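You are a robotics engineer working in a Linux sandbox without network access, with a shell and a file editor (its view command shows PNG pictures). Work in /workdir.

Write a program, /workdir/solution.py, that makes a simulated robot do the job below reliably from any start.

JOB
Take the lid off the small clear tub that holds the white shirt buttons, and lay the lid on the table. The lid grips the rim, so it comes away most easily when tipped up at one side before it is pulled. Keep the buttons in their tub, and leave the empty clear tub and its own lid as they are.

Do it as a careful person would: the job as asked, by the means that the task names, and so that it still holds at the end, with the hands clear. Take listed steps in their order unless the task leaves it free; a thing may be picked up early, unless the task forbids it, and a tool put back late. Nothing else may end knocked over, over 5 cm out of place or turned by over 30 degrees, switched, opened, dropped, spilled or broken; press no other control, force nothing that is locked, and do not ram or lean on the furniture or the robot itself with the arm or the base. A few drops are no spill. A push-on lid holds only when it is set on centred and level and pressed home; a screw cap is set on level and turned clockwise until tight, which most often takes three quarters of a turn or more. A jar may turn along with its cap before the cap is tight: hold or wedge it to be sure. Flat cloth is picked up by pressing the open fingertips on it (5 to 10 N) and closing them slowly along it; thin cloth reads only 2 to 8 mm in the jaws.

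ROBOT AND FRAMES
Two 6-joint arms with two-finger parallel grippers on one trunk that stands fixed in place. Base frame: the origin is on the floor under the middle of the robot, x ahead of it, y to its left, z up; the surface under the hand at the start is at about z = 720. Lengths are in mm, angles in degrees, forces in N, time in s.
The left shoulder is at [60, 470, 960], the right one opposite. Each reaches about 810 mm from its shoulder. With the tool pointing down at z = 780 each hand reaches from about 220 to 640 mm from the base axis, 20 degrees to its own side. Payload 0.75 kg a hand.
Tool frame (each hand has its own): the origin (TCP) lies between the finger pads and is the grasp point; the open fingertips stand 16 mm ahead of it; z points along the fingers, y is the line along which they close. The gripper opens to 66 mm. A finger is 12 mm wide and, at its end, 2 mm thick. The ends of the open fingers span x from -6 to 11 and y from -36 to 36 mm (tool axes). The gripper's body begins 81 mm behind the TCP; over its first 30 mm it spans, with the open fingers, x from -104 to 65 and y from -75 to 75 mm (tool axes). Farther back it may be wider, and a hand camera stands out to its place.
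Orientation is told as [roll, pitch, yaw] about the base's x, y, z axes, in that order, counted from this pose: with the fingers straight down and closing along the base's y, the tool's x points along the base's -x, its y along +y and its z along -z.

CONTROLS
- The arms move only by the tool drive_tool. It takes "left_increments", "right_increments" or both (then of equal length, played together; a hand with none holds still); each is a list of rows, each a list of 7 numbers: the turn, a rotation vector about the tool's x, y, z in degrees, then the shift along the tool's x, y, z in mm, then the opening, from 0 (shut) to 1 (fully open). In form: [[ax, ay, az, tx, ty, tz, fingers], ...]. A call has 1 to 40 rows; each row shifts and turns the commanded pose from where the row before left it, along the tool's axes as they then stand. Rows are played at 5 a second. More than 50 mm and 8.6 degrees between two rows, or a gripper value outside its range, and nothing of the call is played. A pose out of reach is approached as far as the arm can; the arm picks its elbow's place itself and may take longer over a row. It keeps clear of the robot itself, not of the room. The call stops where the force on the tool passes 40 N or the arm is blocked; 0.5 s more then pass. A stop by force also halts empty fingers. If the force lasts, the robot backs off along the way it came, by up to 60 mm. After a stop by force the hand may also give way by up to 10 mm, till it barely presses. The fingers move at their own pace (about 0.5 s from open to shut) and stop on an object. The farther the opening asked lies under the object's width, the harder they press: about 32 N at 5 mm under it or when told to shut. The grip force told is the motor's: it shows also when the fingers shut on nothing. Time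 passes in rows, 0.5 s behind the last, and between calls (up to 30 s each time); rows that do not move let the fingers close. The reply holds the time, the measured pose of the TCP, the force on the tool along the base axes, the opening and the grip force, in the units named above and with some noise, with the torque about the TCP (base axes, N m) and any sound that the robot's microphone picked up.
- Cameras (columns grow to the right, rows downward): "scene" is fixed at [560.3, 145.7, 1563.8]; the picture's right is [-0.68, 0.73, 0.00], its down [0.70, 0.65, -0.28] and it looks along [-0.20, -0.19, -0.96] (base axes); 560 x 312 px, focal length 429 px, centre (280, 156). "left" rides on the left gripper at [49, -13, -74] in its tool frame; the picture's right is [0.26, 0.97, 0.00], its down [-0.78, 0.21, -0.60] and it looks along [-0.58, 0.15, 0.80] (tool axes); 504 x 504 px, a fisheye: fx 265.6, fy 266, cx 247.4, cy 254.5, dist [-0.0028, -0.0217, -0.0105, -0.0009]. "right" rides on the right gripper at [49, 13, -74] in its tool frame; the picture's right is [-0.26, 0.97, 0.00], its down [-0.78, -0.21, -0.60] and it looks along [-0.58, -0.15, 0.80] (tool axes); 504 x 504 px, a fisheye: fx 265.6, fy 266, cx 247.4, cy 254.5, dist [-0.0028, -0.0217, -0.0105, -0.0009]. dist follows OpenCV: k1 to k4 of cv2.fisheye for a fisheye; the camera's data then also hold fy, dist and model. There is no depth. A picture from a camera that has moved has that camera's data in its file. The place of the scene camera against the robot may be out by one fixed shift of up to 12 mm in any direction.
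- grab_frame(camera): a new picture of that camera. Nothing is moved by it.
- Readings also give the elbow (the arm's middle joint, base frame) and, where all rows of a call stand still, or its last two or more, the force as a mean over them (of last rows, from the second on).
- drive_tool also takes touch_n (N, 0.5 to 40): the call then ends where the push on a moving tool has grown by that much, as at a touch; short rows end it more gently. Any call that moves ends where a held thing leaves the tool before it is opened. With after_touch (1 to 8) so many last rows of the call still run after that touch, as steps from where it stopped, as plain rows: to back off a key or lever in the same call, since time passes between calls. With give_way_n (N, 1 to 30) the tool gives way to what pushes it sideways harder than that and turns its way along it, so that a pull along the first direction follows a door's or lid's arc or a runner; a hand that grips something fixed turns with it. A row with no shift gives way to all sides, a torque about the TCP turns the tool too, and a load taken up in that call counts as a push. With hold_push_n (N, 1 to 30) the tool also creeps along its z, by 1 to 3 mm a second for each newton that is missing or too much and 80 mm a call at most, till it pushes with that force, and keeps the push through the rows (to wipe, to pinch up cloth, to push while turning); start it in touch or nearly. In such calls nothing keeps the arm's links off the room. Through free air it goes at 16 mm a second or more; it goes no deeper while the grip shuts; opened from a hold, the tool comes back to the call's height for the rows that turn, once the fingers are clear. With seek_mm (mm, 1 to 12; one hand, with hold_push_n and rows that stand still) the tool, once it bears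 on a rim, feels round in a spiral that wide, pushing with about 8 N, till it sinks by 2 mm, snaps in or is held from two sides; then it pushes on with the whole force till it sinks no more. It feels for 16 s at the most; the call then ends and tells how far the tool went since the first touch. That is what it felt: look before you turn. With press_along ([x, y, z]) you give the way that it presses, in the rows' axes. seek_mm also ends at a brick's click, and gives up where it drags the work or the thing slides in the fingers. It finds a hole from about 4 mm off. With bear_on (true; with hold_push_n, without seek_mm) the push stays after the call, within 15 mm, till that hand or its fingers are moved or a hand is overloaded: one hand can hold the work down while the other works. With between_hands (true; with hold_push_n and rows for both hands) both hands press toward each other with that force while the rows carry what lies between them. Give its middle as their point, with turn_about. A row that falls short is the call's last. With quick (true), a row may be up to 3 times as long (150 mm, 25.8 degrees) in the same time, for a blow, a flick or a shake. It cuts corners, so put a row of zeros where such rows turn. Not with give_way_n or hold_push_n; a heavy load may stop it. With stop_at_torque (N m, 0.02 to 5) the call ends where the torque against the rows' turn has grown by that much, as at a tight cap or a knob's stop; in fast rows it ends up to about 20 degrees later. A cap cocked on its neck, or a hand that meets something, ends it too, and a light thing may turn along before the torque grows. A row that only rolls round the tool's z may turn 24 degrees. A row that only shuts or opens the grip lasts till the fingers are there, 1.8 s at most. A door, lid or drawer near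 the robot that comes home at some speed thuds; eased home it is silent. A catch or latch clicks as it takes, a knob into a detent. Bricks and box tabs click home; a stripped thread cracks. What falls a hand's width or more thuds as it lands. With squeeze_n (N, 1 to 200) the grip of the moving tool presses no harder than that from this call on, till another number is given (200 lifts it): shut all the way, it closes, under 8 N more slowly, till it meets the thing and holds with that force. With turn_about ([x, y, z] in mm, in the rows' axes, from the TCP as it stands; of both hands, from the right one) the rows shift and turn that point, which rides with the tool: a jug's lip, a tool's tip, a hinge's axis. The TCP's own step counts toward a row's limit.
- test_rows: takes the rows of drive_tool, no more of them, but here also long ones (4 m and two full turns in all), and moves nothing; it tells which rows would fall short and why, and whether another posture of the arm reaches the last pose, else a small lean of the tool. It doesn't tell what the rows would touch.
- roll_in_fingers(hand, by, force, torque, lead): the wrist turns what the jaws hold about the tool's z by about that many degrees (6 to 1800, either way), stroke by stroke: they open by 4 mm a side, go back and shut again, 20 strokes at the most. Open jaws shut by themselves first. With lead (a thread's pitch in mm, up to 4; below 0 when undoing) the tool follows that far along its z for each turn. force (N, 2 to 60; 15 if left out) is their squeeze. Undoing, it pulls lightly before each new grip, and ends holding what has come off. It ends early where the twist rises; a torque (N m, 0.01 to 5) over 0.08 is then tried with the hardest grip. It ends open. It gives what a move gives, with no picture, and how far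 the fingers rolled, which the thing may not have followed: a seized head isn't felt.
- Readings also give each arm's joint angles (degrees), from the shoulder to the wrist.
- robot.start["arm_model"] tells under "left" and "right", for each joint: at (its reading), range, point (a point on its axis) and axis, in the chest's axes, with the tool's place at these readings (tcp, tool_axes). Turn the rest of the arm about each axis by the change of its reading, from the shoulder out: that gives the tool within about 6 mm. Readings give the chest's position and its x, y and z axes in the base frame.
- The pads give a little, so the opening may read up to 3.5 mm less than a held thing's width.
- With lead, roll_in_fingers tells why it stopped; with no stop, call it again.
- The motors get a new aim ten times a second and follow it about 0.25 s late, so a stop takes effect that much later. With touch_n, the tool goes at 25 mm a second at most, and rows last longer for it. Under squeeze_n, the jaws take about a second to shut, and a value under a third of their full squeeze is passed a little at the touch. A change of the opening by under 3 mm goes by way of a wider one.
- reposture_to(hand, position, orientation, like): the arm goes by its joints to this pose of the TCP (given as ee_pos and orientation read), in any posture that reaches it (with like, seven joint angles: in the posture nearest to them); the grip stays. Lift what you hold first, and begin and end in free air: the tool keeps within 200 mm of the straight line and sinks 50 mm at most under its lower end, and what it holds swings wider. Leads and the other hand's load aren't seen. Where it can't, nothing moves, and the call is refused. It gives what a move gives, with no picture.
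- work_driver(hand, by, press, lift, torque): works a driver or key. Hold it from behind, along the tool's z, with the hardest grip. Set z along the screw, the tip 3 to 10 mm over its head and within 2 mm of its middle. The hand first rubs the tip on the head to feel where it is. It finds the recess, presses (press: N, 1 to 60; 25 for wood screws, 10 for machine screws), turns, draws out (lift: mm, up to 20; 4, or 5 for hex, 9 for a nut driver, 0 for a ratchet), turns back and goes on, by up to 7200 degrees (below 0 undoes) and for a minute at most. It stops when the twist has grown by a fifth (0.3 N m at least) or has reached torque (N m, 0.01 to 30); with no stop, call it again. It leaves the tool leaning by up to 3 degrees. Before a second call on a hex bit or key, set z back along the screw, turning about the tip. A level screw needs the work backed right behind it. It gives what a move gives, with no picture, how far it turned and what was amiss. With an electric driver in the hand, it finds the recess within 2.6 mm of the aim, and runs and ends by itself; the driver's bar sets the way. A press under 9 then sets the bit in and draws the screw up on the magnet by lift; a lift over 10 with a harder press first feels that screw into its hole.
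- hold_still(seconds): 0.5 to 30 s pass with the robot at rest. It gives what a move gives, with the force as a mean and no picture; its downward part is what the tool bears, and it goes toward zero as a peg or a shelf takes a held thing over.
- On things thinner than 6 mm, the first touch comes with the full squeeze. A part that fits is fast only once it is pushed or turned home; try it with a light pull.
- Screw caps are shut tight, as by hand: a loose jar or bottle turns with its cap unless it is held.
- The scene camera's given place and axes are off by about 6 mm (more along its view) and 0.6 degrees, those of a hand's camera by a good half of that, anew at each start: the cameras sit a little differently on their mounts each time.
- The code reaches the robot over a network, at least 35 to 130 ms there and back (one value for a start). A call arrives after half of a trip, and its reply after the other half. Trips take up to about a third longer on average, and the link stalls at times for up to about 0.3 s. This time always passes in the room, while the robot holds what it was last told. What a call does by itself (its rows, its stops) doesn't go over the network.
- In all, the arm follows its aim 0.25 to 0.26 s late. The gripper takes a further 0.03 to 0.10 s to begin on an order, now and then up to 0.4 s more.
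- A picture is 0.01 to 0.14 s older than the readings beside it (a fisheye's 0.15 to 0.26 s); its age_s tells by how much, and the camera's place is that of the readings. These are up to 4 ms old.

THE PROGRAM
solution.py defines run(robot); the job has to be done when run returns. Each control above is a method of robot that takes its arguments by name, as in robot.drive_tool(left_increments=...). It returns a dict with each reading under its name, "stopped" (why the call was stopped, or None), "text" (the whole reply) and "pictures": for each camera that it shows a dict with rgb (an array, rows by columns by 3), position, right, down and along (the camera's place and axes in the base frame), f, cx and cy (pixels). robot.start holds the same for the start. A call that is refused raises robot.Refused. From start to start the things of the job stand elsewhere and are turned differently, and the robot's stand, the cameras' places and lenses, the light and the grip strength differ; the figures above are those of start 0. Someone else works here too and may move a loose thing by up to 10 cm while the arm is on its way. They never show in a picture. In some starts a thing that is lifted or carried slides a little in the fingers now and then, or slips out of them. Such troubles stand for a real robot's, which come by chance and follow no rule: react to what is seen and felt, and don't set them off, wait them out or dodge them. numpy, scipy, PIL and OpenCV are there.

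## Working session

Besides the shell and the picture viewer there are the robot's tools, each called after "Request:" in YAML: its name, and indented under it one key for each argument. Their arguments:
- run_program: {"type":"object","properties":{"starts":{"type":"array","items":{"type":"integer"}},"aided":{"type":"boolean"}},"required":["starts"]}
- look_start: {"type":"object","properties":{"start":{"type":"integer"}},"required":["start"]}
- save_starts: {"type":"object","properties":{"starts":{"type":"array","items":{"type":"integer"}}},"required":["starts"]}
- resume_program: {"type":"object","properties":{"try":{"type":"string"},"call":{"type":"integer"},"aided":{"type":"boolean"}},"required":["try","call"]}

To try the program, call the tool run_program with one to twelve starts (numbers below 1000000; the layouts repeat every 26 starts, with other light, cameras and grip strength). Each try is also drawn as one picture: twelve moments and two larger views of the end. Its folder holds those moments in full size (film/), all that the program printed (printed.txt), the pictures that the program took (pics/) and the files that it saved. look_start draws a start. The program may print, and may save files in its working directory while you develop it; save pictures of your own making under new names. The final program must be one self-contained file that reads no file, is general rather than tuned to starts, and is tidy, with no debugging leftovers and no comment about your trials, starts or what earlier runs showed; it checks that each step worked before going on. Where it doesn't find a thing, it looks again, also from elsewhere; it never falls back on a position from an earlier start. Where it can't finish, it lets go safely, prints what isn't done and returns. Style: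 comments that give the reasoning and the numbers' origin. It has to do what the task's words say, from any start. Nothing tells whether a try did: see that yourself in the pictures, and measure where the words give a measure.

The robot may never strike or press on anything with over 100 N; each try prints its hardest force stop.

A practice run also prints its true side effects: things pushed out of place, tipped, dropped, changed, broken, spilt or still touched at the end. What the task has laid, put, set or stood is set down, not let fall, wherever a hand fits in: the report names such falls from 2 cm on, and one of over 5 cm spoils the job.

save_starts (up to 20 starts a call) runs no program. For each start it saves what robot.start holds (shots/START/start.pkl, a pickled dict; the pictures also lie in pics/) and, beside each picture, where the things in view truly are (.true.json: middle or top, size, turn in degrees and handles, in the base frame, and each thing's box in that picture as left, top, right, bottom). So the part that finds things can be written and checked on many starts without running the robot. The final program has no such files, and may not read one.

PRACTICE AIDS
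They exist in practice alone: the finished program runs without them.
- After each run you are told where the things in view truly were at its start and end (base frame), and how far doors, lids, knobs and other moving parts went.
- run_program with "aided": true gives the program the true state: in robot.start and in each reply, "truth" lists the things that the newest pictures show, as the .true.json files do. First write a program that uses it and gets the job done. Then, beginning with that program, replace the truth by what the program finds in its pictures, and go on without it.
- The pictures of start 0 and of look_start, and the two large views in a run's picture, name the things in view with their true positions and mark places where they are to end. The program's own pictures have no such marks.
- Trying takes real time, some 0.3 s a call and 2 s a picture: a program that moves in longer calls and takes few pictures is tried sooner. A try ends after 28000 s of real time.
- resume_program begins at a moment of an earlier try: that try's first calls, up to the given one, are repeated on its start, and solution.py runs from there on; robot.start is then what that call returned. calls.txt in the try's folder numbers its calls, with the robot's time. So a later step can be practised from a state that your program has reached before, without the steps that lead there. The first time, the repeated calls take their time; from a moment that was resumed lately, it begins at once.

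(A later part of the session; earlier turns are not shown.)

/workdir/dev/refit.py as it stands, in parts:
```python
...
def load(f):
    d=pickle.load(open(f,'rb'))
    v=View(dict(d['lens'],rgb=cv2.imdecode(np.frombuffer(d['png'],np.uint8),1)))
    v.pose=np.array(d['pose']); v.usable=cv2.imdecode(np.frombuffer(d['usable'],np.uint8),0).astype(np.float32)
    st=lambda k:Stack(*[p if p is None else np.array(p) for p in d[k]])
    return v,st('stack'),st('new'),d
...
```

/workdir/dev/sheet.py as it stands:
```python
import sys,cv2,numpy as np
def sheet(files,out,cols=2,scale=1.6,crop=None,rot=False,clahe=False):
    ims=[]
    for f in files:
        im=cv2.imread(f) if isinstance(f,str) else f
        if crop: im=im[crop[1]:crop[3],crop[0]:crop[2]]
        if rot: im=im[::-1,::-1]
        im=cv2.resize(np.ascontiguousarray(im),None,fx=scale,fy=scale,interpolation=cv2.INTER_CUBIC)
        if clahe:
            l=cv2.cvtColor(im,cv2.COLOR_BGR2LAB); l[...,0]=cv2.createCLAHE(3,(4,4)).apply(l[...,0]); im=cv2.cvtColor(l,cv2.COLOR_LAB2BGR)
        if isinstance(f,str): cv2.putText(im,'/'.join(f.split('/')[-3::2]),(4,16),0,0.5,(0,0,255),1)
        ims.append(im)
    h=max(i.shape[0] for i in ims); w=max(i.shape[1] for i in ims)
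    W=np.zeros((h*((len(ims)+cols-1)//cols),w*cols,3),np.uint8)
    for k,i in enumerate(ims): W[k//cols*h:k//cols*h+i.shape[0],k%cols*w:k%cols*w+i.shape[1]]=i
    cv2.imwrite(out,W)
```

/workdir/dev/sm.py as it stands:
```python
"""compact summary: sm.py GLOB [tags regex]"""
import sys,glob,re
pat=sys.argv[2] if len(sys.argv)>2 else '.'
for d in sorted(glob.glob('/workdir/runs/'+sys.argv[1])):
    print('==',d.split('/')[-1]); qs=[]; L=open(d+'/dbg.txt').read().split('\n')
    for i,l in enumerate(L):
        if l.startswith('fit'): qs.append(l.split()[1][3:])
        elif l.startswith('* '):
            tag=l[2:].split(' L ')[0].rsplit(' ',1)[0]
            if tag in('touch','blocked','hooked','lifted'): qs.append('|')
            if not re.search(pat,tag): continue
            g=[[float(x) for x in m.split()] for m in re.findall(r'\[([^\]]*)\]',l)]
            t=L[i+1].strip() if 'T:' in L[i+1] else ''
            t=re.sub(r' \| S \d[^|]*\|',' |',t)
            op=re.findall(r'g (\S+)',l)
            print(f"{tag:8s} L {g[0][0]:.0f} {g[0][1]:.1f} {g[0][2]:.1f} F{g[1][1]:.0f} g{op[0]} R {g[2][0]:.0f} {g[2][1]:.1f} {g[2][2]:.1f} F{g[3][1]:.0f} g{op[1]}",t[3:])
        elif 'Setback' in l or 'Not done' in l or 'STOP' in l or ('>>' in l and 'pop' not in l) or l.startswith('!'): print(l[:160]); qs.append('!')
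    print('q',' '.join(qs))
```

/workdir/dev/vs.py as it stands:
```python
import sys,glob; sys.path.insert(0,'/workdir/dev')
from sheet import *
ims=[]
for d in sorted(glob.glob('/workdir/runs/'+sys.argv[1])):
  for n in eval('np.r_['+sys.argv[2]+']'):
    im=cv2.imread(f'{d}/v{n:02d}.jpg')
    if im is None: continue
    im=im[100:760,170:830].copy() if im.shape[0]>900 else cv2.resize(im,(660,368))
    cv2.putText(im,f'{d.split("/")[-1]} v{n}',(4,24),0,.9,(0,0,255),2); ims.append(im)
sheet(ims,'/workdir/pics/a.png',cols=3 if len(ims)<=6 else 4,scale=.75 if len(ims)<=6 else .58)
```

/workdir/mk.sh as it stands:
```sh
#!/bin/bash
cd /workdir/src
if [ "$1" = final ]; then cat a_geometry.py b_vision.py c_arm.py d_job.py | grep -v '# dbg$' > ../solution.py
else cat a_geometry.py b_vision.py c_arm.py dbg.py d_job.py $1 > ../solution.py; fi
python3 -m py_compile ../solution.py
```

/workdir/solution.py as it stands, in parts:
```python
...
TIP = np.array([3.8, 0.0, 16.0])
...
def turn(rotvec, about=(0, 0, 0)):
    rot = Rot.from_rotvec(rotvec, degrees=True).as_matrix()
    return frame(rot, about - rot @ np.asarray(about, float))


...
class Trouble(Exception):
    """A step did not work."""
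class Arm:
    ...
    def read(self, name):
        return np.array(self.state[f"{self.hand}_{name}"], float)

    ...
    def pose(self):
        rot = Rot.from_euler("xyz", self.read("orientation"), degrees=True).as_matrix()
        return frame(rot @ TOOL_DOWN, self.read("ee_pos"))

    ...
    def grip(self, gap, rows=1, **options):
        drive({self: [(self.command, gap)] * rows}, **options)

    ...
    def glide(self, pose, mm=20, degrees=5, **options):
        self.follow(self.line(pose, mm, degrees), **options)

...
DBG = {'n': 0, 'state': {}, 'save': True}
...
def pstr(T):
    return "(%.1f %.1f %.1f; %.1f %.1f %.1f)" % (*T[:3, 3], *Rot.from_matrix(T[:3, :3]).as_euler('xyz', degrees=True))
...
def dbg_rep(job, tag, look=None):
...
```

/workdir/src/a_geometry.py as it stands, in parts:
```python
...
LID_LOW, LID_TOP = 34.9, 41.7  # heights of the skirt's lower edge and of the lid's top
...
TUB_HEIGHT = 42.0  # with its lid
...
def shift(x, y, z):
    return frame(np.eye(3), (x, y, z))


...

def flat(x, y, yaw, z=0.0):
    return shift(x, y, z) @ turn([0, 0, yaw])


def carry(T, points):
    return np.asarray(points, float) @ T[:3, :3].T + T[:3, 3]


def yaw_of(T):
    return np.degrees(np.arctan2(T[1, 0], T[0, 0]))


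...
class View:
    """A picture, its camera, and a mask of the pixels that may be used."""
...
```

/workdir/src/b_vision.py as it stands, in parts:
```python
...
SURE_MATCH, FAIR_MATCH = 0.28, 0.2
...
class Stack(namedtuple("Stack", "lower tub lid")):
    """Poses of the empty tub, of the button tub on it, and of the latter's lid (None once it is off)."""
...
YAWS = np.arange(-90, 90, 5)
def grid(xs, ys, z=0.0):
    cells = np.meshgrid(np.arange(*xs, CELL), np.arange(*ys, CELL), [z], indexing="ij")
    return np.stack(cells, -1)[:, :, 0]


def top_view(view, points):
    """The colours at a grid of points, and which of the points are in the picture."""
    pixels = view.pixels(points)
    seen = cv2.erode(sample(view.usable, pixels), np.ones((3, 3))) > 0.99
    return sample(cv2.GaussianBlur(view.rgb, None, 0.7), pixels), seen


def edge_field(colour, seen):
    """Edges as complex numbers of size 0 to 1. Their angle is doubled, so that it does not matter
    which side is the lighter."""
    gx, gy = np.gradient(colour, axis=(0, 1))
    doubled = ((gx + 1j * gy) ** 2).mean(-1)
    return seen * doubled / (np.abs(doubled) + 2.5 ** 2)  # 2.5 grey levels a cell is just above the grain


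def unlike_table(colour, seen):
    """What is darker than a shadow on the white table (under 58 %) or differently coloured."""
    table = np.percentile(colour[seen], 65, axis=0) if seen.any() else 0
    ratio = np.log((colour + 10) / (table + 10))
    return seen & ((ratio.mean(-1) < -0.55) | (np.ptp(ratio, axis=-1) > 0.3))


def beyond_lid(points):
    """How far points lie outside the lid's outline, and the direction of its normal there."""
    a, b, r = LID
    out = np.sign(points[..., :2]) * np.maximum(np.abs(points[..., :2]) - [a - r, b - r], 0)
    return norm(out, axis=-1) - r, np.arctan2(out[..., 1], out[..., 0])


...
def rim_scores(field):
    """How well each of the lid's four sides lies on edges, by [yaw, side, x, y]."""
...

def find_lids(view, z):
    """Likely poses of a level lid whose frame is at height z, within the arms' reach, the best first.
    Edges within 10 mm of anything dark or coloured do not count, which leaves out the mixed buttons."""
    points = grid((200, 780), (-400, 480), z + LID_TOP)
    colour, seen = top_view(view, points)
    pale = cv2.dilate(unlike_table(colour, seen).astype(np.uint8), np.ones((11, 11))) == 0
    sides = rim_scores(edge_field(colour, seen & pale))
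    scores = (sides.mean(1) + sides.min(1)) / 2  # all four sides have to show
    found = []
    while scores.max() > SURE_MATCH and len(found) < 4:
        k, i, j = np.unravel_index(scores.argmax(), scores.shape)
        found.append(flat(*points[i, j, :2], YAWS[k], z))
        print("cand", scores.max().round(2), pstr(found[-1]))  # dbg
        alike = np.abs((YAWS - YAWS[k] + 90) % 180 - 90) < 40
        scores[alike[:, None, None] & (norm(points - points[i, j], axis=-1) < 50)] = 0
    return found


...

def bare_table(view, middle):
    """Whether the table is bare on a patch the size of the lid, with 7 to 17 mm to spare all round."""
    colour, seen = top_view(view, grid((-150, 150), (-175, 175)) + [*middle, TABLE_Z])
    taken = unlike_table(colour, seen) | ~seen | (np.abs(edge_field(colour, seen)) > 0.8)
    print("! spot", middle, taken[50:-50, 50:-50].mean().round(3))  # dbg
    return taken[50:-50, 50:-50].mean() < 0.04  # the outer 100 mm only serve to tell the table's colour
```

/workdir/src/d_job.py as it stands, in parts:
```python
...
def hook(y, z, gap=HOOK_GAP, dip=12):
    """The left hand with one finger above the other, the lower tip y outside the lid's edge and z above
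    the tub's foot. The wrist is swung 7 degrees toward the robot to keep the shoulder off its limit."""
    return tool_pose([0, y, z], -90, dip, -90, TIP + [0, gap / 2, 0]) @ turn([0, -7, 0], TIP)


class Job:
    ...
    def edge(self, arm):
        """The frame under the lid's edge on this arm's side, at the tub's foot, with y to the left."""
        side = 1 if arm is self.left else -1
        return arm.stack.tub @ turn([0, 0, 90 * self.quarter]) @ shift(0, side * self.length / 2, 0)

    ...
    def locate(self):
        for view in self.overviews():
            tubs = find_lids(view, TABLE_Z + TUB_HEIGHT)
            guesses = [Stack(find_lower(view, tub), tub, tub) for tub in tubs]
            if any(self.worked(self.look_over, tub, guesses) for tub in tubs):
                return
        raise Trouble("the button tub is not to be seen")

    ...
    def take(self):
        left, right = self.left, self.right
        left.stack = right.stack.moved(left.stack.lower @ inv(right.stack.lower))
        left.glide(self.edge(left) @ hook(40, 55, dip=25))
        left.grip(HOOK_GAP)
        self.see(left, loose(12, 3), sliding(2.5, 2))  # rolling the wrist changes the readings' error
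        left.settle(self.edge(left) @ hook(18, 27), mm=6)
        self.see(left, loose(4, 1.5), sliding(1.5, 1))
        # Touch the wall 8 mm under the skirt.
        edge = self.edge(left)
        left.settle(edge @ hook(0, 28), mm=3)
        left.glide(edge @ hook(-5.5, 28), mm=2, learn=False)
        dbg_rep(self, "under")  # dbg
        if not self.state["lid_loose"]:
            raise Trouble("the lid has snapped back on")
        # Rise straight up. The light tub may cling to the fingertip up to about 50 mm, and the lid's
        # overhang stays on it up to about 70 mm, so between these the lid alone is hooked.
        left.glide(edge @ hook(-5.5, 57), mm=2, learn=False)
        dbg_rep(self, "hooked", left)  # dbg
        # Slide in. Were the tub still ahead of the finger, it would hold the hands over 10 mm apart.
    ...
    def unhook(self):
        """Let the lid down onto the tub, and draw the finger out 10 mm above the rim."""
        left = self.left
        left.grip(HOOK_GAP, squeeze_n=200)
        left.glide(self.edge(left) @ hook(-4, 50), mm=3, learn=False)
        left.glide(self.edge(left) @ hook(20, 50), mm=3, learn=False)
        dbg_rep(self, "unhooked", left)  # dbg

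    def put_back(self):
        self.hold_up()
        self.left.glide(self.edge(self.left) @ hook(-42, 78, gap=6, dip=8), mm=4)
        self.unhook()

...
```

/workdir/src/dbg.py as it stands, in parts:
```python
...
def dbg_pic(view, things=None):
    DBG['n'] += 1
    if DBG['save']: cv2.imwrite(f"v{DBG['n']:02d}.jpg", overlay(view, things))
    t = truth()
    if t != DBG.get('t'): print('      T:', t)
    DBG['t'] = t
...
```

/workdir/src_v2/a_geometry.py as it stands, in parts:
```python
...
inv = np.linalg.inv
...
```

View /workdir/pics/a.png

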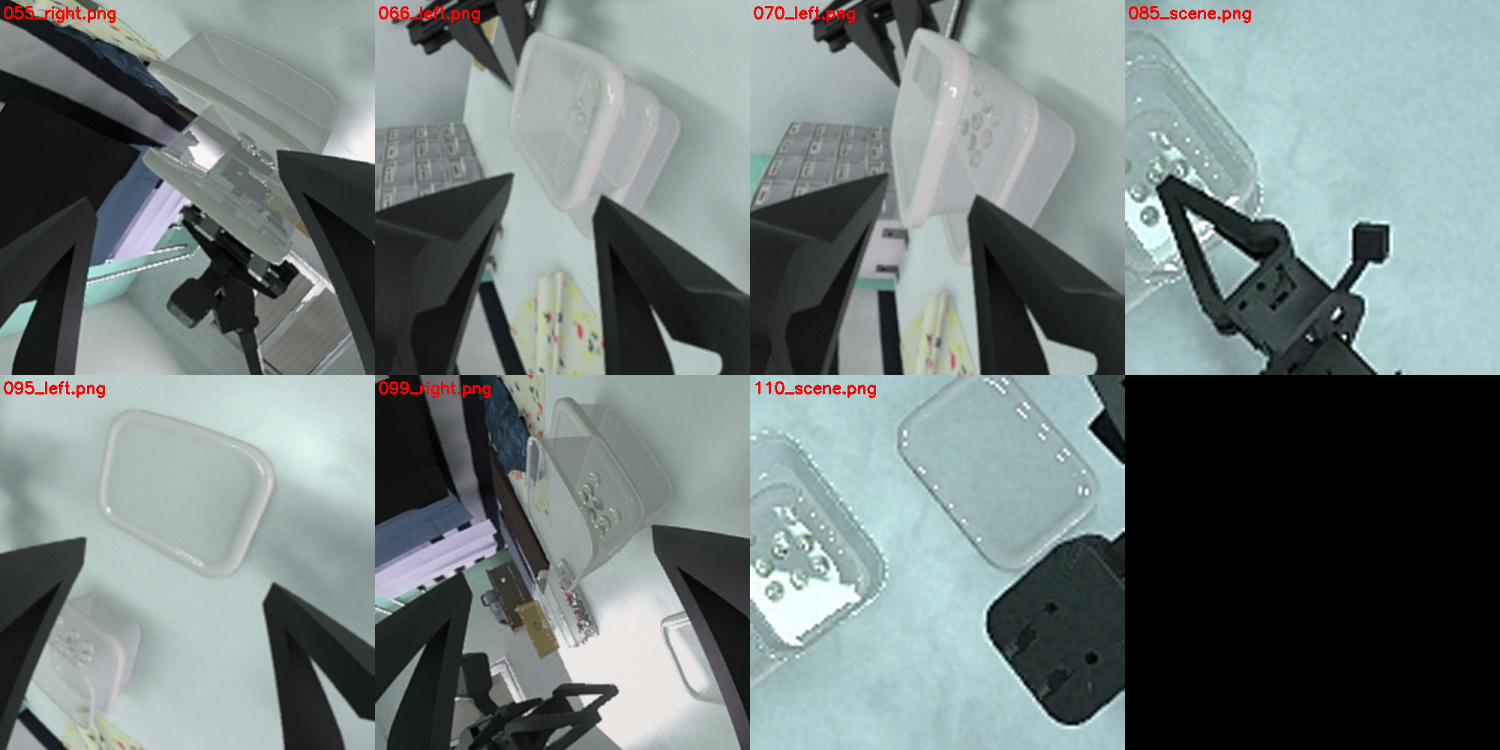

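```bash
cd /workdir; python3 - <<'E'
import cv2,glob,numpy as np,sys
sys.path.insert(0,'dev')
from sheet import *
d='runs/033_start139/pics/'
ims=[]
for f,(x,y) in (('014_left',(250,200)),('070_left',(295,155)),('099_right',(285,150))):
    im=cv2.imread(d+f+'.png')
    im=cv2.resize(im[y-55:y+55,x-55:x+55],(500,500),interpolation=cv2.INTER_CUBIC)
    im=np.clip((im.astype(float)-np.median(im))*2+128,0,255).astype(np.uint8)
    cv2.putText(im,f,(4,24),0,.7,(0,0,255),2); ims.append(im)
sheet(ims,'pics/b.png',cols=3,scale=.75)
E
python3 dev/vs.py '033_start146' '1,3,4,5,7,10,11,13'; python3 dev/sm.py '033_start144' 'under|hooked|half'| cut -c1-100; grep '^fit' runs/033_start144/dbg.txt | sed -n '9,12p;18,21p'; grep '^fit' runs/033_start146/dbg.txt
```

```text
== 033_start144
under    L 5 53.5 29.4 F0 g29.9 R -3 -67.8 38.5 F2 g11.9 
hooked   L 3 54.3 57.3 F-4 g29.9 R -2 -67.8 38.8 F2 g11.9 
half     L 4 29.7 67.0 F5 g29.9 R -3 -68.5 37.2 F1 g11.9 
unhooked L 3 78.7 49.6 F-6 g29.9 R -3 -83.6 47.2 F7 g11.9 
Setback: the jaws did not shut on the lid's panel
under    L 6 53.2 30.1 F1 g29.9 R -3 -66.5 38.5 F-1 g12.2 
hooked   L 6 53.7 56.2 F-4 g29.9 R -2 -66.4 38.9 F-1 g12.2 
half     L 5 28.5 66.9 F6 g29.9 R -2 -66.3 39.0 F-1 g12.2 
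! spot [428. 110.] 0.0
! laid 0.45 [-5.9 -6.8 -7.8  0.5  0.4  0.4]
q 39 22 42 32 38 35 38 36 | 33 32 | 48 39 | ! 39 23 39 31 34 33 34 | 46 46 | | ! ! 33
fit9 q0.33 (566.3 71.1 777.3; 2.6 -0.6 -3.8) in lo (1.8 -28.3 42.0; 0.0 0.0 88.9) lid (-0.6 -0.9 39.4; -0.4 0.1 1.6)
fit10 q0.32 (567.3 70.4 774.5; 3.3 -0.2 -3.5) in lo (3.0 -28.9 42.0; 0.0 0.0 88.7) lid (-0.1 -0.6 39.1; -0.4 0.2 1.7)
fit11 q0.48 (582.4 82.9 779.8; -4.2 0.5 1.6) in lo (2.3 -29.2 42.0; 0.0 0.0 88.9) lid (0.6 -0.4 40.2; -0.0 -0.4 1.6)
fit12 q0.39 (585.4 88.0 781.5; -5.1 0.7 1.9) in lo (3.3 -28.9 42.0; 0.0 0.0 88.7) lid (0.6 -0.4 38.4; 0.9 -0.5 2.3)
fit18 q0.33 (566.7 70.2 775.8; 1.9 -0.7 -4.1) in lo (3.9 -28.7 42.0; 0.0 0.0 88.2) lid (-0.0 0.3 40.0; 0.4 -0.2 1.4)
fit19 q0.34 (567.8 68.2 774.2; 3.1 0.0 -3.7) in lo (4.8 -29.1 42.0; 0.0 0.0 88.5) lid (0.3 1.1 39.2; -0.3 0.3 3.5)
fit20 q0.46 (582.4 81.9 780.0; -4.2 0.4 1.2) in lo (4.2 -29.2 42.0; 0.0 0.0 87.6) lid (1.3 0.3 39.9; -0.1 -0.0 2.2)
fit21 q0.46 (584.5 85.8 780.4; -5.0 1.0 1.3) in lo (4.6 -29.4 42.0; 0.0 0.0 87.8) lid (-0.1 1.2 39.3; 1.0 -0.4 2.0)
fit1 q0.30 (547.0 81.9 742.9; 4.2 1.0 -1.8) in lo (-20.3 -9.3 42.0; 0.0 0.0 2.1) 
fit2 q0.25 (540.5 73.2 750.9; -0.3 1.5 -2.6) in lo (-22.4 -10.0 42.0; -0.0 0.0 2.6) 
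fit3 q0.22 (544.2 72.4 746.7; 4.4 0.5 1.9) in lo (-21.6 -18.4 42.0; 0.0 0.0 1.0) 
fit4 q0.17 (563.5 92.2 757.8; -1.4 0.7 -2.1) in lo (-23.2 -9.8 42.0; -0.0 0.0 2.3) 
fit5 q0.27 (554.8 86.7 758.8; 0.9 1.9 -0.3) in lo (-22.3 -15.5 42.0; -0.0 0.0 0.7) 
fit6 q0.32 (556.5 84.0 760.7; 1.5 2.2 0.2) in lo (-22.8 -15.3 42.0; -0.0 0.0 -0.0) 
fit7 q0.21 (542.8 68.4 752.5; -0.2 1.3 -2.8) in lo (-23.4 -11.0 42.0; -0.0 0.0 2.5) 
fit8 q0.27 (542.5 68.4 750.3; 3.2 1.2 -3.9) in lo (-25.4 -10.2 42.0; -0.0 0.0 2.4) 
fit9 q0.33 (557.5 83.5 761.0; 1.5 2.1 0.2) in lo (-22.3 -16.0 42.0; -0.0 0.0 -0.1) 
fit10 q0.23 (558.1 83.4 761.1; 0.6 2.7 0.9) in lo (-22.0 -15.7 42.0; -0.0 0.0 -0.2) 
fit11 q0.26 (558.2 83.5 760.8; 0.3 2.6 1.3) in lo (-21.6 -15.3 42.0; -0.0 0.0 0.2) 
fit12 q0.31 (557.1 86.2 761.1; 1.9 2.8 -2.0) in lo (-17.7 -13.8 42.0; -0.0 0.0 -0.4) lid (-0.5 0.1 39.0; -0.8 -0.2 1.5)
fit13 q0.28 (557.3 86.6 763.2; 2.7 2.0 -2.2) in lo (-17.6 -12.4 42.0; -0.0 0.0 0.0) lid (1.1 -0.0 38.0; -1.7 0.8 1.0)
fit14 q0.29 (555.8 84.9 764.5; 4.0 2.2 -1.0) in lo (-15.1 -11.4 42.0; 0.0 0.0 0.8) lid (2.3 3.8 40.2; 0.4 0.3 1.9)
fit15 q0.31 (542.7 76.7 745.2; 3.4 0.6 -6.2) in lo (-17.8 -6.3 42.0; 0.0 0.0 1.1) lid (-0.4 1.6 41.7; -0.4 0.7 2.1)
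fit16 q0.26 (539.9 75.5 751.8; 2.8 0.2 -5.2) in lo (-18.4 -7.4 42.0; 0.0 0.0 1.7) lid (0.1 3.3 39.8; -0.1 0.4 0.9)
fit17 q0.28 (540.5 69.4 747.9; 1.8 -0.3 -5.0) in lo (-14.1 -10.6 42.0; 0.0 0.0 0.7) lid (-0.6 6.5 43.1; 0.6 0.4 0.6)
fit19 q0.28 (557.6 82.1 759.5; 1.6 2.1 -0.9) in lo (-16.5 -19.8 42.0; -0.0 0.0 0.2) 
```

View /workdir/pics/b.png

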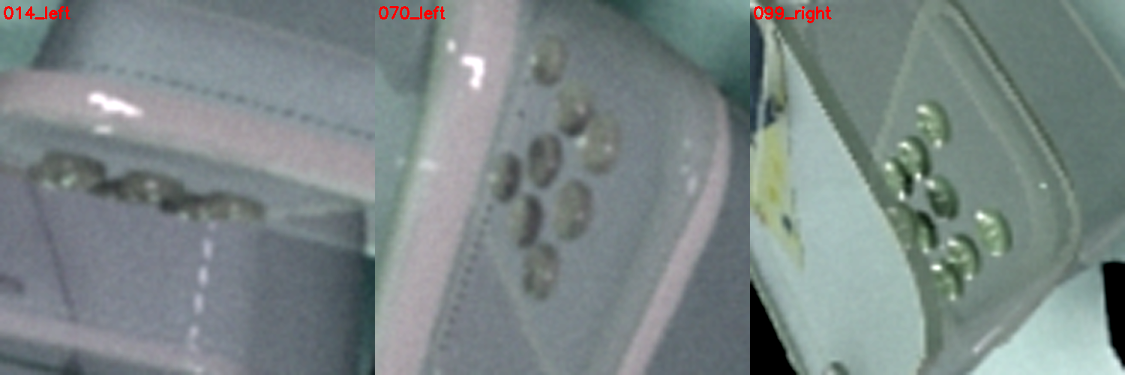

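View /workdir/pics/a.png

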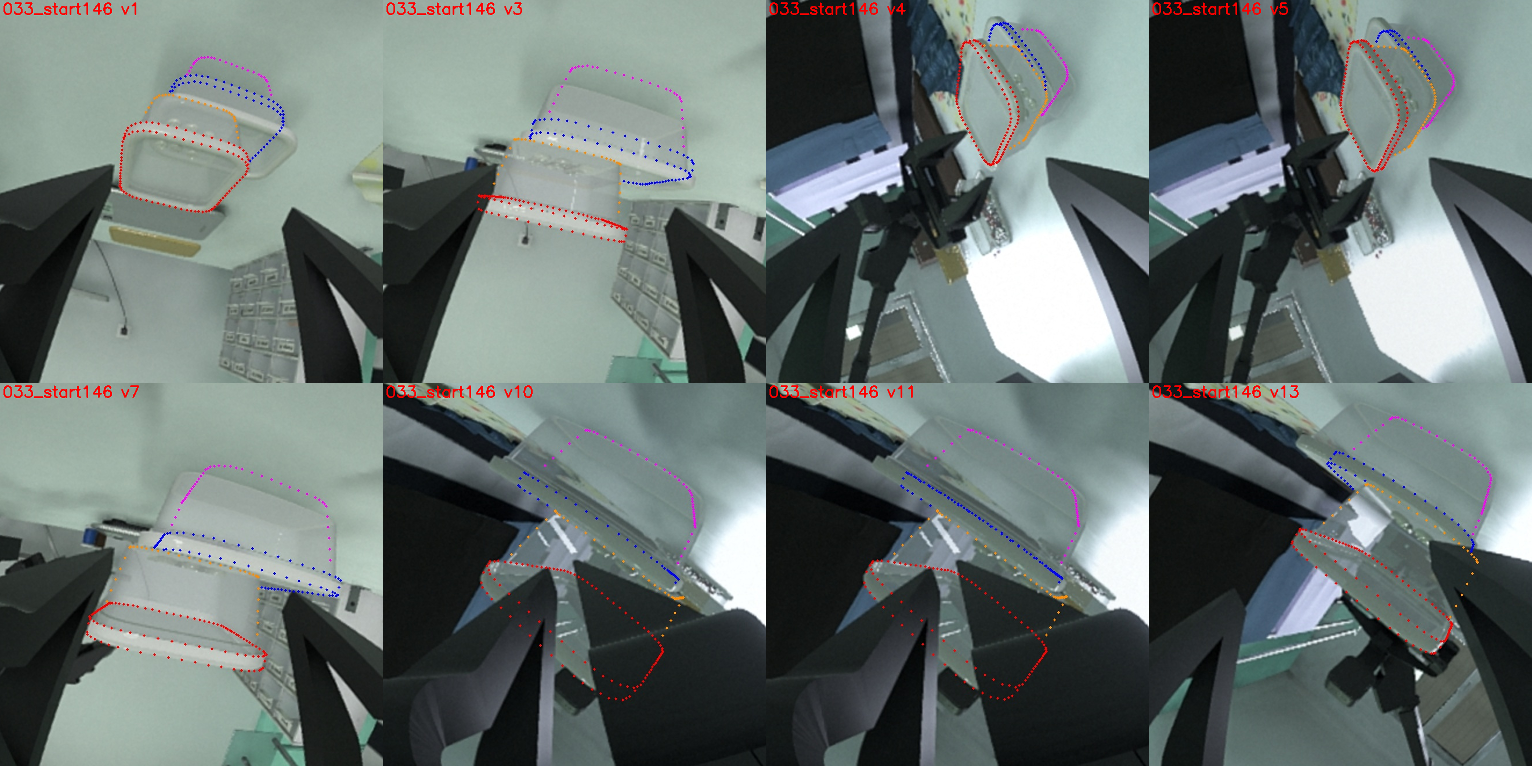

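```bash
cd /workdir; python3 - <<'E'
p='src/b_vision.py'; s=open(p).read()
a=s.index('def find_lids'); b=s.index('def bare_table')
s=s[:a]+'''def peaks(scores, points, count, apart):
    """The best (score, pose) of scores by [yaw, x, y], each 40 degrees or `apart` mm from the others."""
    for _ in range(count):
        k, i, j = np.unravel_index(scores.argmax(), scores.shape)
        yield scores[k, i, j], flat(*points[i, j, :2], YAWS[k])
        alike = np.abs((YAWS - YAWS[k] + 90) % 180 - 90) < 40
        scores[alike[:, None, None] & (norm(points - points[i, j], axis=-1) < apart)] = 0


def find_lids(view, z):
    """Likely poses of a level lid whose frame is at height z, within the arms' reach, the best first.
    Edges within 10 mm of anything dark or coloured do not count, which leaves out the mixed buttons."""
    points = grid((200, 780), (-400, 480), z + LID_TOP)
    colour, seen = top_view(view, points)
    pale = cv2.dilate(unlike_table(colour, seen).astype(np.uint8), np.ones((11, 11))) == 0
    sides = rim_scores(edge_field(colour, seen & pale))
    scores = (sides.mean(1) + sides.min(1)) / 2  # all four sides have to show
    return [shift(0, 0, z) @ pose for score, pose in peaks(scores, points, 4, 50) if score > SURE_MATCH]


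def find_lower(view, upper):
    """Likely poses of the empty tub under a button tub at `upper`."""
    local = grid((-130, 131), (-130, 131))
    eye = carry(inv(upper), view.pose[:3, 3])
    # The upper lid's own edges are left out, and what shows through it counts half.
    distance = beyond_lid(local + (eye - local) * TUB_HEIGHT / eye[2])[0]
    weight = np.select([distance > 4, distance < -16], [1, 0.5])
    scores = rim_scores(weight * edge_field(*top_view(view, carry(upper, local)))).mean(1)
    for score, yaw in zip(scores, YAWS):
        score *= beyond_lid(carry(flat(0, 0, -yaw), local))[0] < -5  # it must bear the upper tub's middle
    return [upper @ shift(0, 0, -TUB_HEIGHT) @ pose for _, pose in peaks(scores, local, 3, 20)]


'''+s[b:]
open(p,'w').write(s)
p='src/a_geometry.py'; s=open(p).read()
s=s.replace('''def flat(x, y, yaw, z=0.0):
    return shift(x, y, z) @''','''def flat(x, y, yaw):
    return shift(x, y, 0) @''')
open(p,'w').write(s)
p='src/d_job.py'; s=open(p).read()
s=s.replace("[Stack(find_lower(view, tub), tub, tub) for tub in tubs]","[Stack(lower, tub, tub) for tub in tubs for lower in find_lower(view, tub)]")
open(p,'w').write(s)
E
./mk.sh; ls shots | tr '\n' ' '; cat > dev/t5.py <<'E'
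import sys,glob,json,time; sys.path.insert(0,'/workdir')
import solution as S, numpy as np, builtins, cv2
S.DBG['save']=False
from solution import *
print=builtins.print
log=[]
op=S.peaks
def pk(*a):
    for sc,p in op(*a): log.append(sc); yield sc,p
S.peaks=pk
seen=set(); tops=[]
for f in sorted(glob.glob('/workdir/runs/*/pics/000_scene.png'))+sorted(glob.glob('/workdir/shots/*/pics/000_scene.png')):
    n=f.split('/')[-3].split('start')[-1]
    if n in seen: continue
    seen.add(n)
    p=json.load(open(f[:-3]+'json')); p['rgb']=cv2.imread(f)[...,::-1]; v=View(p); log.clear()
    tubs=find_lids(v,762); sc=list(log)
    ok=[i for i,t in enumerate(tubs) if abs(t[0,3]-560)<22 and abs(yaw_of(t))<12]
    if not ok: print(n,'NO UPPER',np.round(sc,2).tolist()); continue
    log.clear(); lo=find_lower(v,tubs[ok[0]])
    rel=[inv(tubs[ok[0]])@l for l in lo]
    g=[i for i,r in enumerate(rel) if np.hypot(r[0,3]-30,r[1,3])<10 and abs(abs(yaw_of(r))-90)<11]
    tops.append((sc[ok[0]],len(tubs)))
    if ok[0] or g[:1]!=[0] or len(tubs)>2: print(n,'upper',ok,np.round(sc,2).tolist(),'lower',g,np.round(log,2).tolist())
print(len(seen),np.sort([t[0] for t in tops]).round(2).tolist()[:8],np.bincount([t[1] for t in tops]))
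E
time python3 dev/t5.py
```

```text
0 1 10 11 12 13 14 15 16 17 18 19 2 20 21 22 23 24 25 26 27 28 29 3 30 31 32 33 34 35 36 37 38 39 4 5 6 7 8 9 1 NO UPPER [0.10999999940395355, 0.09000000357627869, 0.07999999821186066, 0.07999999821186066]
6 upper [1] [0.5, 0.4699999988079071, 0.1899999976158142, 0.17000000178813934] lower [0] [0.3700000047683716, 0.1599999964237213, 0.15000000596046448]
11 upper [1] [0.36000001430511475, 0.36000001430511475, 0.20000000298023224, 0.1899999976158142] lower [0] [0.3199999928474426, 0.23000000417232513, 0.2199999988079071]
14 upper [0] [0.550000011920929, 0.46000000834465027, 0.23000000417232513, 0.2199999988079071] lower [] [0.36000001430511475, 0.23999999463558197, 0.1899999976158142]
121 upper [0] [0.5099999904632568, 0.30000001192092896, 0.23999999463558197, 0.23000000417232513] lower [] [0.3100000023841858, 0.20000000298023224, 0.18000000715255737]
123 upper [1] [0.46000000834465027, 0.46000000834465027, 0.1899999976158142, 0.1899999976158142] lower [0] [0.4000000059604645, 0.1899999976158142, 0.18000000715255737]
128 upper [1] [0.3799999952316284, 0.33000001311302185, 0.1899999976158142, 0.1899999976158142] lower [0] [0.3400000035762787, 0.1899999976158142, 0.18000000715255737]
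146 upper [0] [0.5, 0.17000000178813934, 0.17000000178813934, 0.15000000596046448] lower [1] [0.20999999344348907, 0.17000000178813934, 0.1599999964237213]
23 upper [1] [0.5099999904632568, 0.47999998927116394, 0.18000000715255737, 0.18000000715255737] lower [0] [0.41999998688697815, 0.20000000298023224, 0.18000000715255737]
31 upper [0] [0.5699999928474426, 0.3400000035762787, 0.1899999976158142, 0.18000000715255737] lower [] [0.27000001072883606, 0.2199999988079071, 0.20000000298023224]
68 [0.33000001311302185, 0.3499999940395355, 0.36000001430511475, 0.3700000047683716, 0.38999998569488525, 0.38999998569488525, 0.41999998688697815, 0.4300000071525574] [ 0  5 62]
real	3m43.424s
user	3m35.289s
sys	0m8.257s
```

```bash
cd /workdir; ls -d runs/*start1 | head -3; python3 - <<'E'
import sys,glob,json; sys.path.insert(0,'/workdir')
import solution as S, numpy as np, builtins, cv2
S.DBG['save']=False
from solution import *
print=builtins.print
for f in sorted(glob.glob('/workdir/runs/*start1/pics/000_scene.png'))+['/workdir/shots/1/pics/000_scene.png']:
    p=json.load(open(f[:-3]+'json')); p['rgb']=cv2.imread(f)[...,::-1]; v=View(p)
    print(f,[pstr(t) for t in find_lids(v,762)], p['rgb'].mean())
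E
cp $(ls -d runs/*start1 | head -1)/pics/000_scene.png pics/a.png
```

```text
runs/002_start1
runs/021_start1
runs/022_start1
/workdir/runs/002_start1/pics/000_scene.png [] 115.8169661935287
/workdir/runs/021_start1/pics/000_scene.png ['(574.0 74.0 762.0; 0.0 0.0 0.0)', '(600.0 82.0 762.0; 0.0 0.0 -90.0)'] 120.26832837301588
/workdir/runs/022_start1/pics/000_scene.png ['(574.0 74.0 762.0; 0.0 0.0 0.0)', '(600.0 82.0 762.0; 0.0 0.0 -90.0)'] 120.26832837301588
/workdir/runs/024_start1/pics/000_scene.png ['(574.0 74.0 762.0; 0.0 0.0 0.0)', '(600.0 82.0 762.0; 0.0 0.0 -90.0)'] 120.26820627289378
/workdir/runs/025_start1/pics/000_scene.png ['(574.0 74.0 762.0; 0.0 0.0 0.0)', '(600.0 82.0 762.0; 0.0 0.0 -90.0)'] 120.26832837301588
/workdir/runs/026_start1/pics/000_scene.png ['(574.0 74.0 762.0; 0.0 0.0 0.0)', '(600.0 82.0 762.0; 0.0 0.0 -90.0)'] 120.26830166361417
/workdir/shots/1/pics/000_scene.png ['(574.0 74.0 762.0; 0.0 0.0 0.0)', '(600.0 82.0 762.0; 0.0 0.0 -90.0)'] 120.26832837301588
```

View /workdir/pics/a.png

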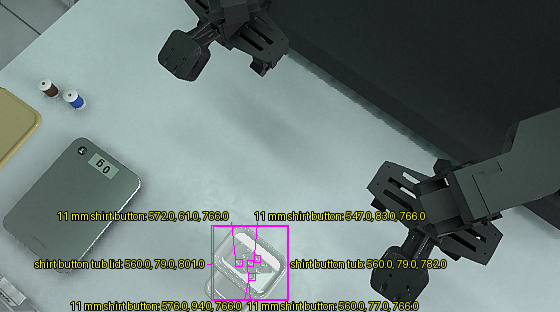

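```bash
cd /workdir; python3 - <<'E'
p='src/b_vision.py'; s=open(p).read()
s=s.replace('''    return [shift(0, 0, z) @ pose for score, pose in peaks(scores, points, 4, 50) if score > SURE_MATCH]''','''    return [shift(0, 0, z) @ pose for score, pose in peaks(scores, points, 4, 50) if score > 0.25]''')
s=s.replace('''    scores = (sides.mean(1) + sides.min(1)) / 2  # all four sides have to show
''','''    # All four sides have to show: a lid then scores 0.3 to 0.6, and the table's clutter about 0.2.
    scores = (sides.mean(1) + sides.min(1)) / 2
''')
s=s.replace('''    return [upper @ shift(0, 0, -TUB_HEIGHT) @ pose for _, pose in peaks(scores, local, 3, 20)]
''','''    least = 0.7 * scores.max()  # it is half hidden, so close rivals are kept for the hand's camera to judge
    return [upper @ shift(0, 0, -TUB_HEIGHT) @ pose
            for score, pose in peaks(scores, local, 3, 20) if score >= least]
''')
open(p,'w').write(s)
p='src/d_job.py'; s=open(p).read()
s=s.replace("hook(-5.5,","hook(-7,")
s=s.replace("        # Touch the wall 8 mm under the skirt.\n","        # Meet the wall 8 mm under the skirt. Aiming 2 mm into it covers the fit's error; the tub gives way.\n")
open(p,'w').write(s)
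E
cat > dev/f1.py <<'E'

# faults: lid still attached at the first hook; then dropped from the lifted pose; then dropped over the table
_find, _unhook, _lay = Job.find, Job.unhook, Job.lay
F = {'n': 0, 'lay': 0}
def find(self):
    _find(self); F['n'] += 1
    if F['n'] == 1: self.state['lid_loose'] = True
def unhook(self):
    dbg_rep(self, 'jammed', self.left)
    _unhook(self)
    if F['n'] == 1: self.state['lid_loose'] = False
def lay(self):
    F['lay'] += 1; left = self.left
    if F['lay'] == 2: left.glide(shift(-140, 10, 0) @ left.pose)
    left.glide(left.pose @ turn([-25, 0, 0], TIP)); print(left.pose[:3, 2] * 100)
    left.grip(40, rows=3); left.glide(shift(0, 40, 0) @ left.pose, mm=40); left.grip(0, rows=3)
    dbg_rep(self, 'dropped', left)
    raise Trouble('test slip')
Job.find, Job.unhook, Job.lay = find, unhook, lay
E
./mk.sh ../dev/f1.py; python3 -c "
import solution as S
print(( S.hook(0,0,dip=8) @ S.turn([-25,0,0],S.TIP))[:3,2]*100)"
```

```text
[ 11.  -83.2 -54.4]
```

```bash
cd /workdir; sed -i '/turn(\[-25/d; s/left.grip(40, rows=3); left.glide(shift(0, 40, 0) @ left.pose, mm=40); left.grip(0, rows=3)/left.grip(66, rows=5, squeeze_n=200); dbg_rep(self, "opened", left); left.glide(shift(0, 40, 0) @ left.pose, mm=40); left.grip(0, rows=3)/' dev/f1.py; ./mk.sh ../dev/f1.py
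```

```text
(no output)
```

Request:
run_program:
  starts: [146,149]
  aided: true

```text
start 146: the program ran to its end; ended at 258 s after 145 calls; force stops 0; side effects: none; picture: runs/034_start146/film.png
truly, at the start (base frame, mm): shirt button tub middle [560.0, 79.0, 782.0], turned 0.0 degrees; white table top [570.0, 165.0, 720.0], turned -90.0 degrees; shirt button tub lid middle [560.0, 79.0, 801.0], turned 0.0 degrees; 11 mm shirt button middle [547.0, 82.0, 766.0], turned -8.0 degrees; sorting tub lid middle [590.0, 80.0, 758.0], turned -90.0 degrees; sorting tub middle [590.0, 80.0, 740.0], turned -90.0 degrees; 15 mm domed button middle [486.0, 411.0, 727.0], turned -26.0 degrees; 15 mm domed button middle [499.0, 412.0, 729.0], turned 84.0 degrees; 12.5 mm button middle [508.0, 415.0, 730.0], turned -54.0 degrees; 15 mm button middle [498.0, 424.0, 730.0], turned 48.0 degrees; 12.5 mm domed button middle [540.0, 405.0, 734.0], turned -161.0 degrees; 12.5 mm button middle [520.0, 416.0, 728.0], turned -97.0 degrees; 15 mm flower button middle [515.0, 426.0, 730.0], turned 102.0 degrees; 15 mm flower button middle [531.0, 423.0, 731.0], turned -61.0 degrees; 12.5 mm flower button middle [495.0, 440.0, 726.0], turned 36.0 degrees; 15 mm flower button middle [519.0, 437.0, 733.0], turned -81.0 degrees
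truly, at the end (base frame, mm): shirt button tub middle [561.0, 100.0, 782.0], turned -4.0 degrees; white table top [570.0, 165.0, 720.0], turned -90.0 degrees; shirt button tub lid middle [438.0, 134.0, 723.0], turned 29.0 degrees; 11 mm shirt button middle [550.0, 117.0, 766.0], turned -9.0 degrees; 11 mm shirt button middle [549.0, 101.0, 766.0], turned -12.0 degrees; 11 mm shirt button middle [544.0, 83.0, 766.0], turned -8.0 degrees; 11 mm shirt button middle [564.0, 116.0, 766.0], turned 46.0 degrees; 11 mm shirt button middle [562.0, 96.0, 766.0], turned 54.0 degrees; 11 mm shirt button middle [558.0, 82.0, 766.0], turned 71.0 degrees; 11 mm shirt button middle [579.0, 112.0, 766.0], turned 78.0 degrees; 11 mm shirt button middle [575.0, 97.0, 766.0], turned 37.0 degrees; 11 mm shirt button middle [573.0, 79.0, 766.0], turned 38.0 degrees; sorting tub lid middle [590.0, 80.0, 758.0], turned -90.0 degrees; sorting tub middle [590.0, 80.0, 740.0], turned -90.0 degrees; 15 mm domed button middle [486.0, 411.0, 727.0], turned -26.0 degrees; 15 mm domed button middle [499.0, 412.0, 729.0], turned 84.0 degrees
truly, parts that move: scale tare button slides from 0 (shut) to 2 (open) mm: -0 at the start, -0 to -0 on the way, -0 at the end

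start 149: the program ran to its end; ended at 246 s after 151 calls; force stops 0; side effects: none; picture: runs/034_start149/film.png
truly, at the start (base frame, mm): shirt button tub middle [560.0, 29.0, 782.0], turned 0.0 degrees; white table top [570.0, 115.0, 720.0], turned -90.0 degrees; shirt button tub lid middle [560.0, 29.0, 801.0], turned 0.0 degrees; 11 mm shirt button middle [544.0, 13.0, 766.0], turned -4.0 degrees; 11 mm shirt button middle [560.0, 27.0, 766.0], turned 58.0 degrees; 11 mm shirt button middle [557.0, 14.0, 766.0], turned 74.0 degrees; 11 mm shirt button middle [573.0, 29.0, 766.0], turned 41.0 degrees; 11 mm shirt button middle [572.0, 11.0, 766.0], turned 41.0 degrees; sorting tub lid middle [590.0, 30.0, 758.0], turned -90.0 degrees; 15 mm domed button middle [486.0, 361.0, 727.0], turned -26.0 degrees; 15 mm domed button middle [499.0, 362.0, 729.0], turned 84.0 degrees; 12.5 mm button middle [508.0, 365.0, 730.0], turned -54.0 degrees; 15 mm button middle [498.0, 374.0, 730.0], turned 48.0 degrees; 12.5 mm domed button middle [540.0, 355.0, 734.0], turned -161.0 degrees; 12.5 mm button middle [520.0, 366.0, 728.0], turned -97.0 degrees; sorting tub middle [590.0, 30.0, 740.0], turned -90.0 degrees
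truly, at the end (base frame, mm): shirt button tub middle [564.0, 51.0, 782.0], turned 0.0 degrees; white table top [570.0, 115.0, 720.0], turned -90.0 degrees; shirt button tub lid middle [407.0, 44.0, 723.0], turned -7.0 degrees; 11 mm shirt button middle [553.0, 69.0, 766.0], turned -6.0 degrees; 11 mm shirt button middle [552.0, 53.0, 766.0], turned -8.0 degrees; 11 mm shirt button middle [566.0, 67.0, 766.0], turned 50.0 degrees; 11 mm shirt button middle [549.0, 33.0, 766.0], turned -4.0 degrees; 11 mm shirt button middle [565.0, 48.0, 766.0], turned 58.0 degrees; 11 mm shirt button middle [581.0, 64.0, 766.0], turned 82.0 degrees; 11 mm shirt button middle [562.0, 34.0, 766.0], turned 74.0 degrees; 11 mm shirt button middle [578.0, 49.0, 766.0], turned 41.0 degrees; 11 mm shirt button middle [577.0, 32.0, 766.0], turned 41.0 degrees; 15 mm domed button middle [486.0, 361.0, 727.0], turned -26.0 degrees; sorting tub lid middle [590.0, 30.0, 758.0], turned -90.0 degrees; 15 mm domed button middle [499.0, 362.0, 729.0], turned 84.0 degrees; 12.5 mm button middle [508.0, 365.0, 730.0], turned -54.0 degrees
truly, parts that move: scale tare button slides from 0 (shut) to 2 (open) mm: -0 at the start, -0 to -0 on the way, -0 at the end
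```

```bash
cd /workdir; python3 dev/sm.py '034*' 'nudged|hooked|jammed|opened|dropped|narrow' | cut -c1-170; grep -h 'jam \|one:' runs/034*/dbg.txt
```

```text
== 034_start146
nudged   L 37 101.5 29.9 F1 g66.1 R -4 -55.6 35.8 F-14 g12.1 tub 560 83 782 y-1 t0 | lid 560 83 801 y-1 t0 | S lid 590 80 758 y-90 t0
hooked   L 4 51.9 56.3 F-4 g30.1 R -3 -67.7 36.0 F0 g12.1 tub 559 79 790 y0 t11 | lid 559 76 809 y0 t11 | S lid 590 80 758 y-90 t0
jammed   L 12 38.2 65.6 F10 g29.9 R 2 -73.4 36.2 F0 g12.1 tub 565 68 795 y-1 t17 | lid 565 63 813 y-1 t17 | S lid 590 80 758 y-90 t0
unhooked L 5 77.0 49.5 F-5 g30.1 R -2 -69.2 35.8 F1 g12.1 tub 562 72 782 y0 t0 | lid 562 72 801 y0 t0 | S lid 590 80 758 y-90 t0
Setback: the tub came along with the lid
nudged   L 18 89.5 31.5 F-3 g34.0 R -3 -55.3 34.0 F-15 g12.2 
hooked   L 5 50.9 58.2 F-4 g30.1 R -3 -66.3 38.2 F-0 g12.2 tub 562 69 782 y3 t0 | lid 562 66 811 y5 t11 | S lid 590 80 758 y-90 t0
narrow   L 5 15.0 69.8 F4 g11.2 R -3 -66.3 38.5 F0 g12.2 tub 562 69 782 y3 t0 | lid 563 63 818 y3 t20 | S lid 590 80 758 y-90 t0
opened   L 4 21.7 65.4 F-3 g66.1 R -4 -84.1 47.4 F9 g12.2 tub 562 70 782 y3 t0 | lid 562 65 815 y3 t16 | S lid 590 80 758 y-90 t0
dropped  L 3 57.1 96.9 F-5 g4.5 R -4 -84.3 48.1 F8 g12.2 tub 561 100 782 y-4 t0 | lid 560 89 835 y-1 t26 | S lid 590 80 758 y-90 t0
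Setback: test slip
opened   L -135 25.8 67.7 F-4 g65.9 R -3 -84.2 50.5 F4 g12.2 tub 561 100 782 y-4 t0 | lid 408 86 776 y8 t73 | S lid 590 80 758 y-90 t0
dropped  L -138 62.1 101.0 F-3 g0.0 R -3 -84.1 50.9 F5 g12.2 tub 561 100 782 y-4 t0 | lid 438 134 723 y29 t180 | S lid 590 80 758 y-90 t0
Setback: test slip
! laid 0.34 [  5.7  16.2 -14.2   2.7  -1.3  -8.5]
q 29 41 22 47 34 40 37 35 | 43 35 | ! 29 36 21 46 31 39 39 39 44 | 36 37 | 44 38 | | ! ! !
== 034_start149
nudged   L 28 91.0 27.0 F2 g66.1 R -3 -55.1 34.7 F-10 g12.2 tub 560 33 782 y-1 t0 | lid 560 33 801 y-1 t0 | S lid 590 30 758 y-90 t0
hooked   L 2 52.2 54.6 F-7 g29.9 R -4 -67.2 36.6 F1 g12.2 tub 560 23 782 y0 t0 | lid 560 23 801 y0 t0 | S lid 590 30 758 y-90 t0
narrow   L 7 16.0 68.8 F8 g10.7 R -4 -67.1 36.9 F-0 g12.2 
jammed   L 8 15.6 73.9 F1 g0.0 R -3 -83.1 44.5 F10 g12.2 
unhooked L 2 80.4 46.6 F-7 g29.9 R -3 -83.6 46.3 F6 g12.2 tub 560 25 782 y0 t0 | lid 560 25 801 y0 t0 | S lid 590 30 758 y-90 t0
Setback: the jaws did not shut on the lid's panel
nudged   L 18 84.6 32.4 F-4 g33.9 R -3 -54.9 33.9 F-10 g11.9 tub 563 26 782 y-1 t0 | lid 563 26 802 y1 t0 | S lid 590 30 758 y-90 t0
hooked   L 5 50.5 57.7 F-8 g29.9 R -6 -69.8 35.0 F0 g11.9 tub 564 18 782 y0 t0 | lid 563 16 810 y1 t11 | S lid 590 30 758 y-90 t0
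narrow   L 4 15.1 69.1 F8 g11.3 R -6 -69.9 35.4 F2 g11.9 tub 564 18 782 y0 t0 | lid 563 9 817 y0 t20 | S lid 590 30 758 y-90 t0
opened   L 4 20.9 65.8 F-10 g66.1 R -4 -84.2 45.1 F7 g11.9 tub 564 18 782 y0 t0 | lid 561 10 815 y-3 t16 | S lid 590 30 758 y-90 t0
dropped  L 1 57.1 99.4 F-9 g4.9 R -4 -84.1 45.8 F4 g11.9 tub 564 51 782 y0 t0 | lid 561 39 833 y0 t31 | S lid 590 30 758 y-90 t0
Setback: test slip
opened   L -135 27.5 69.5 F-7 g66.1 R -4 -84.1 47.8 F3 g11.9 tub 564 51 782 y0 t0 | lid 407 44 723 y-7 t180 | S lid 590 30 758 y-90 t0
dropped  L -137 63.7 104.6 F-5 g0.0 R -3 -84.2 48.6 F4 g11.9 
Setback: test slip
! laid 0.41 [ 7.5  0.6  2.3  1.8 -0.7 -3.5]
q 23 39 47 35 39 35 36 | 38 45 | ! 23 40 52 39 34 41 36 35 | 35 35 | 39 41 | | ! ! !
jam 14.8
jam -1.2
Done: the lid lies on the table.
jam 1.6
jam 0.0
Done: the lid lies on the table.
```

```bash
cd /workdir; python3 - <<'E'
p='src/d_job.py'; s=open(p).read()
s=s.replace('''        """Let the lid down onto the tub, and draw the finger out 10 mm above the rim."""''','''        """Let the lid down onto the tub. The finger leaves 10 mm above the rim, and steeply, so that the
        lid slides off it instead of being dragged along with the tub."""''')
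s=s.replace('''        left.glide(self.edge(left) @ hook(-4, 50), mm=3, learn=False)
        left.glide(self.edge(left) @ hook(20, 50), mm=3, learn=False)
''','''        for y, z in ((-22, 56), (-4, 50), (20, 50)):
            left.glide(self.edge(left) @ hook(y, z, dip=58), mm=3, degrees=3, learn=False)
            dbg_rep(self, "unh", left)  # dbg
''')
open(p,'w').write(s)
E
cat > dev/f2.py <<'E'

# faults: scene camera blind at first; lid put back; then let fall on the tub
_lay, _fl = Job.lay, find_lids
F = {'n': 0, 'lay': 0}
def find_lids(view, z):
    F['n'] += 1
    r = _fl(view, z); print('! overview', F['n'], [pstr(p) for p in r]); dbg_pic(view, [('lid', p) for p in r])
    return [] if F['n'] <= 2 else r
def lay(self):
    F['lay'] += 1; left = self.left
    if F['lay'] == 1:
        self.put_back()
    elif F['lay'] == 2:
        left.glide(self.edge(left) @ hook(-40, 105, 6, 40)); left.grip(66, rows=5, squeeze_n=200); dbg_rep(self, "opened", left)
        left.glide(self.edge(left) @ hook(10, 75, 66, 70), mm=5)
    else: return _lay(self)
    dbg_rep(self, 'dropped', left)
    raise Trouble('test slip')
Job.lay = lay
E
./mk.sh ../dev/f2.py
```

```text
(no output)
```

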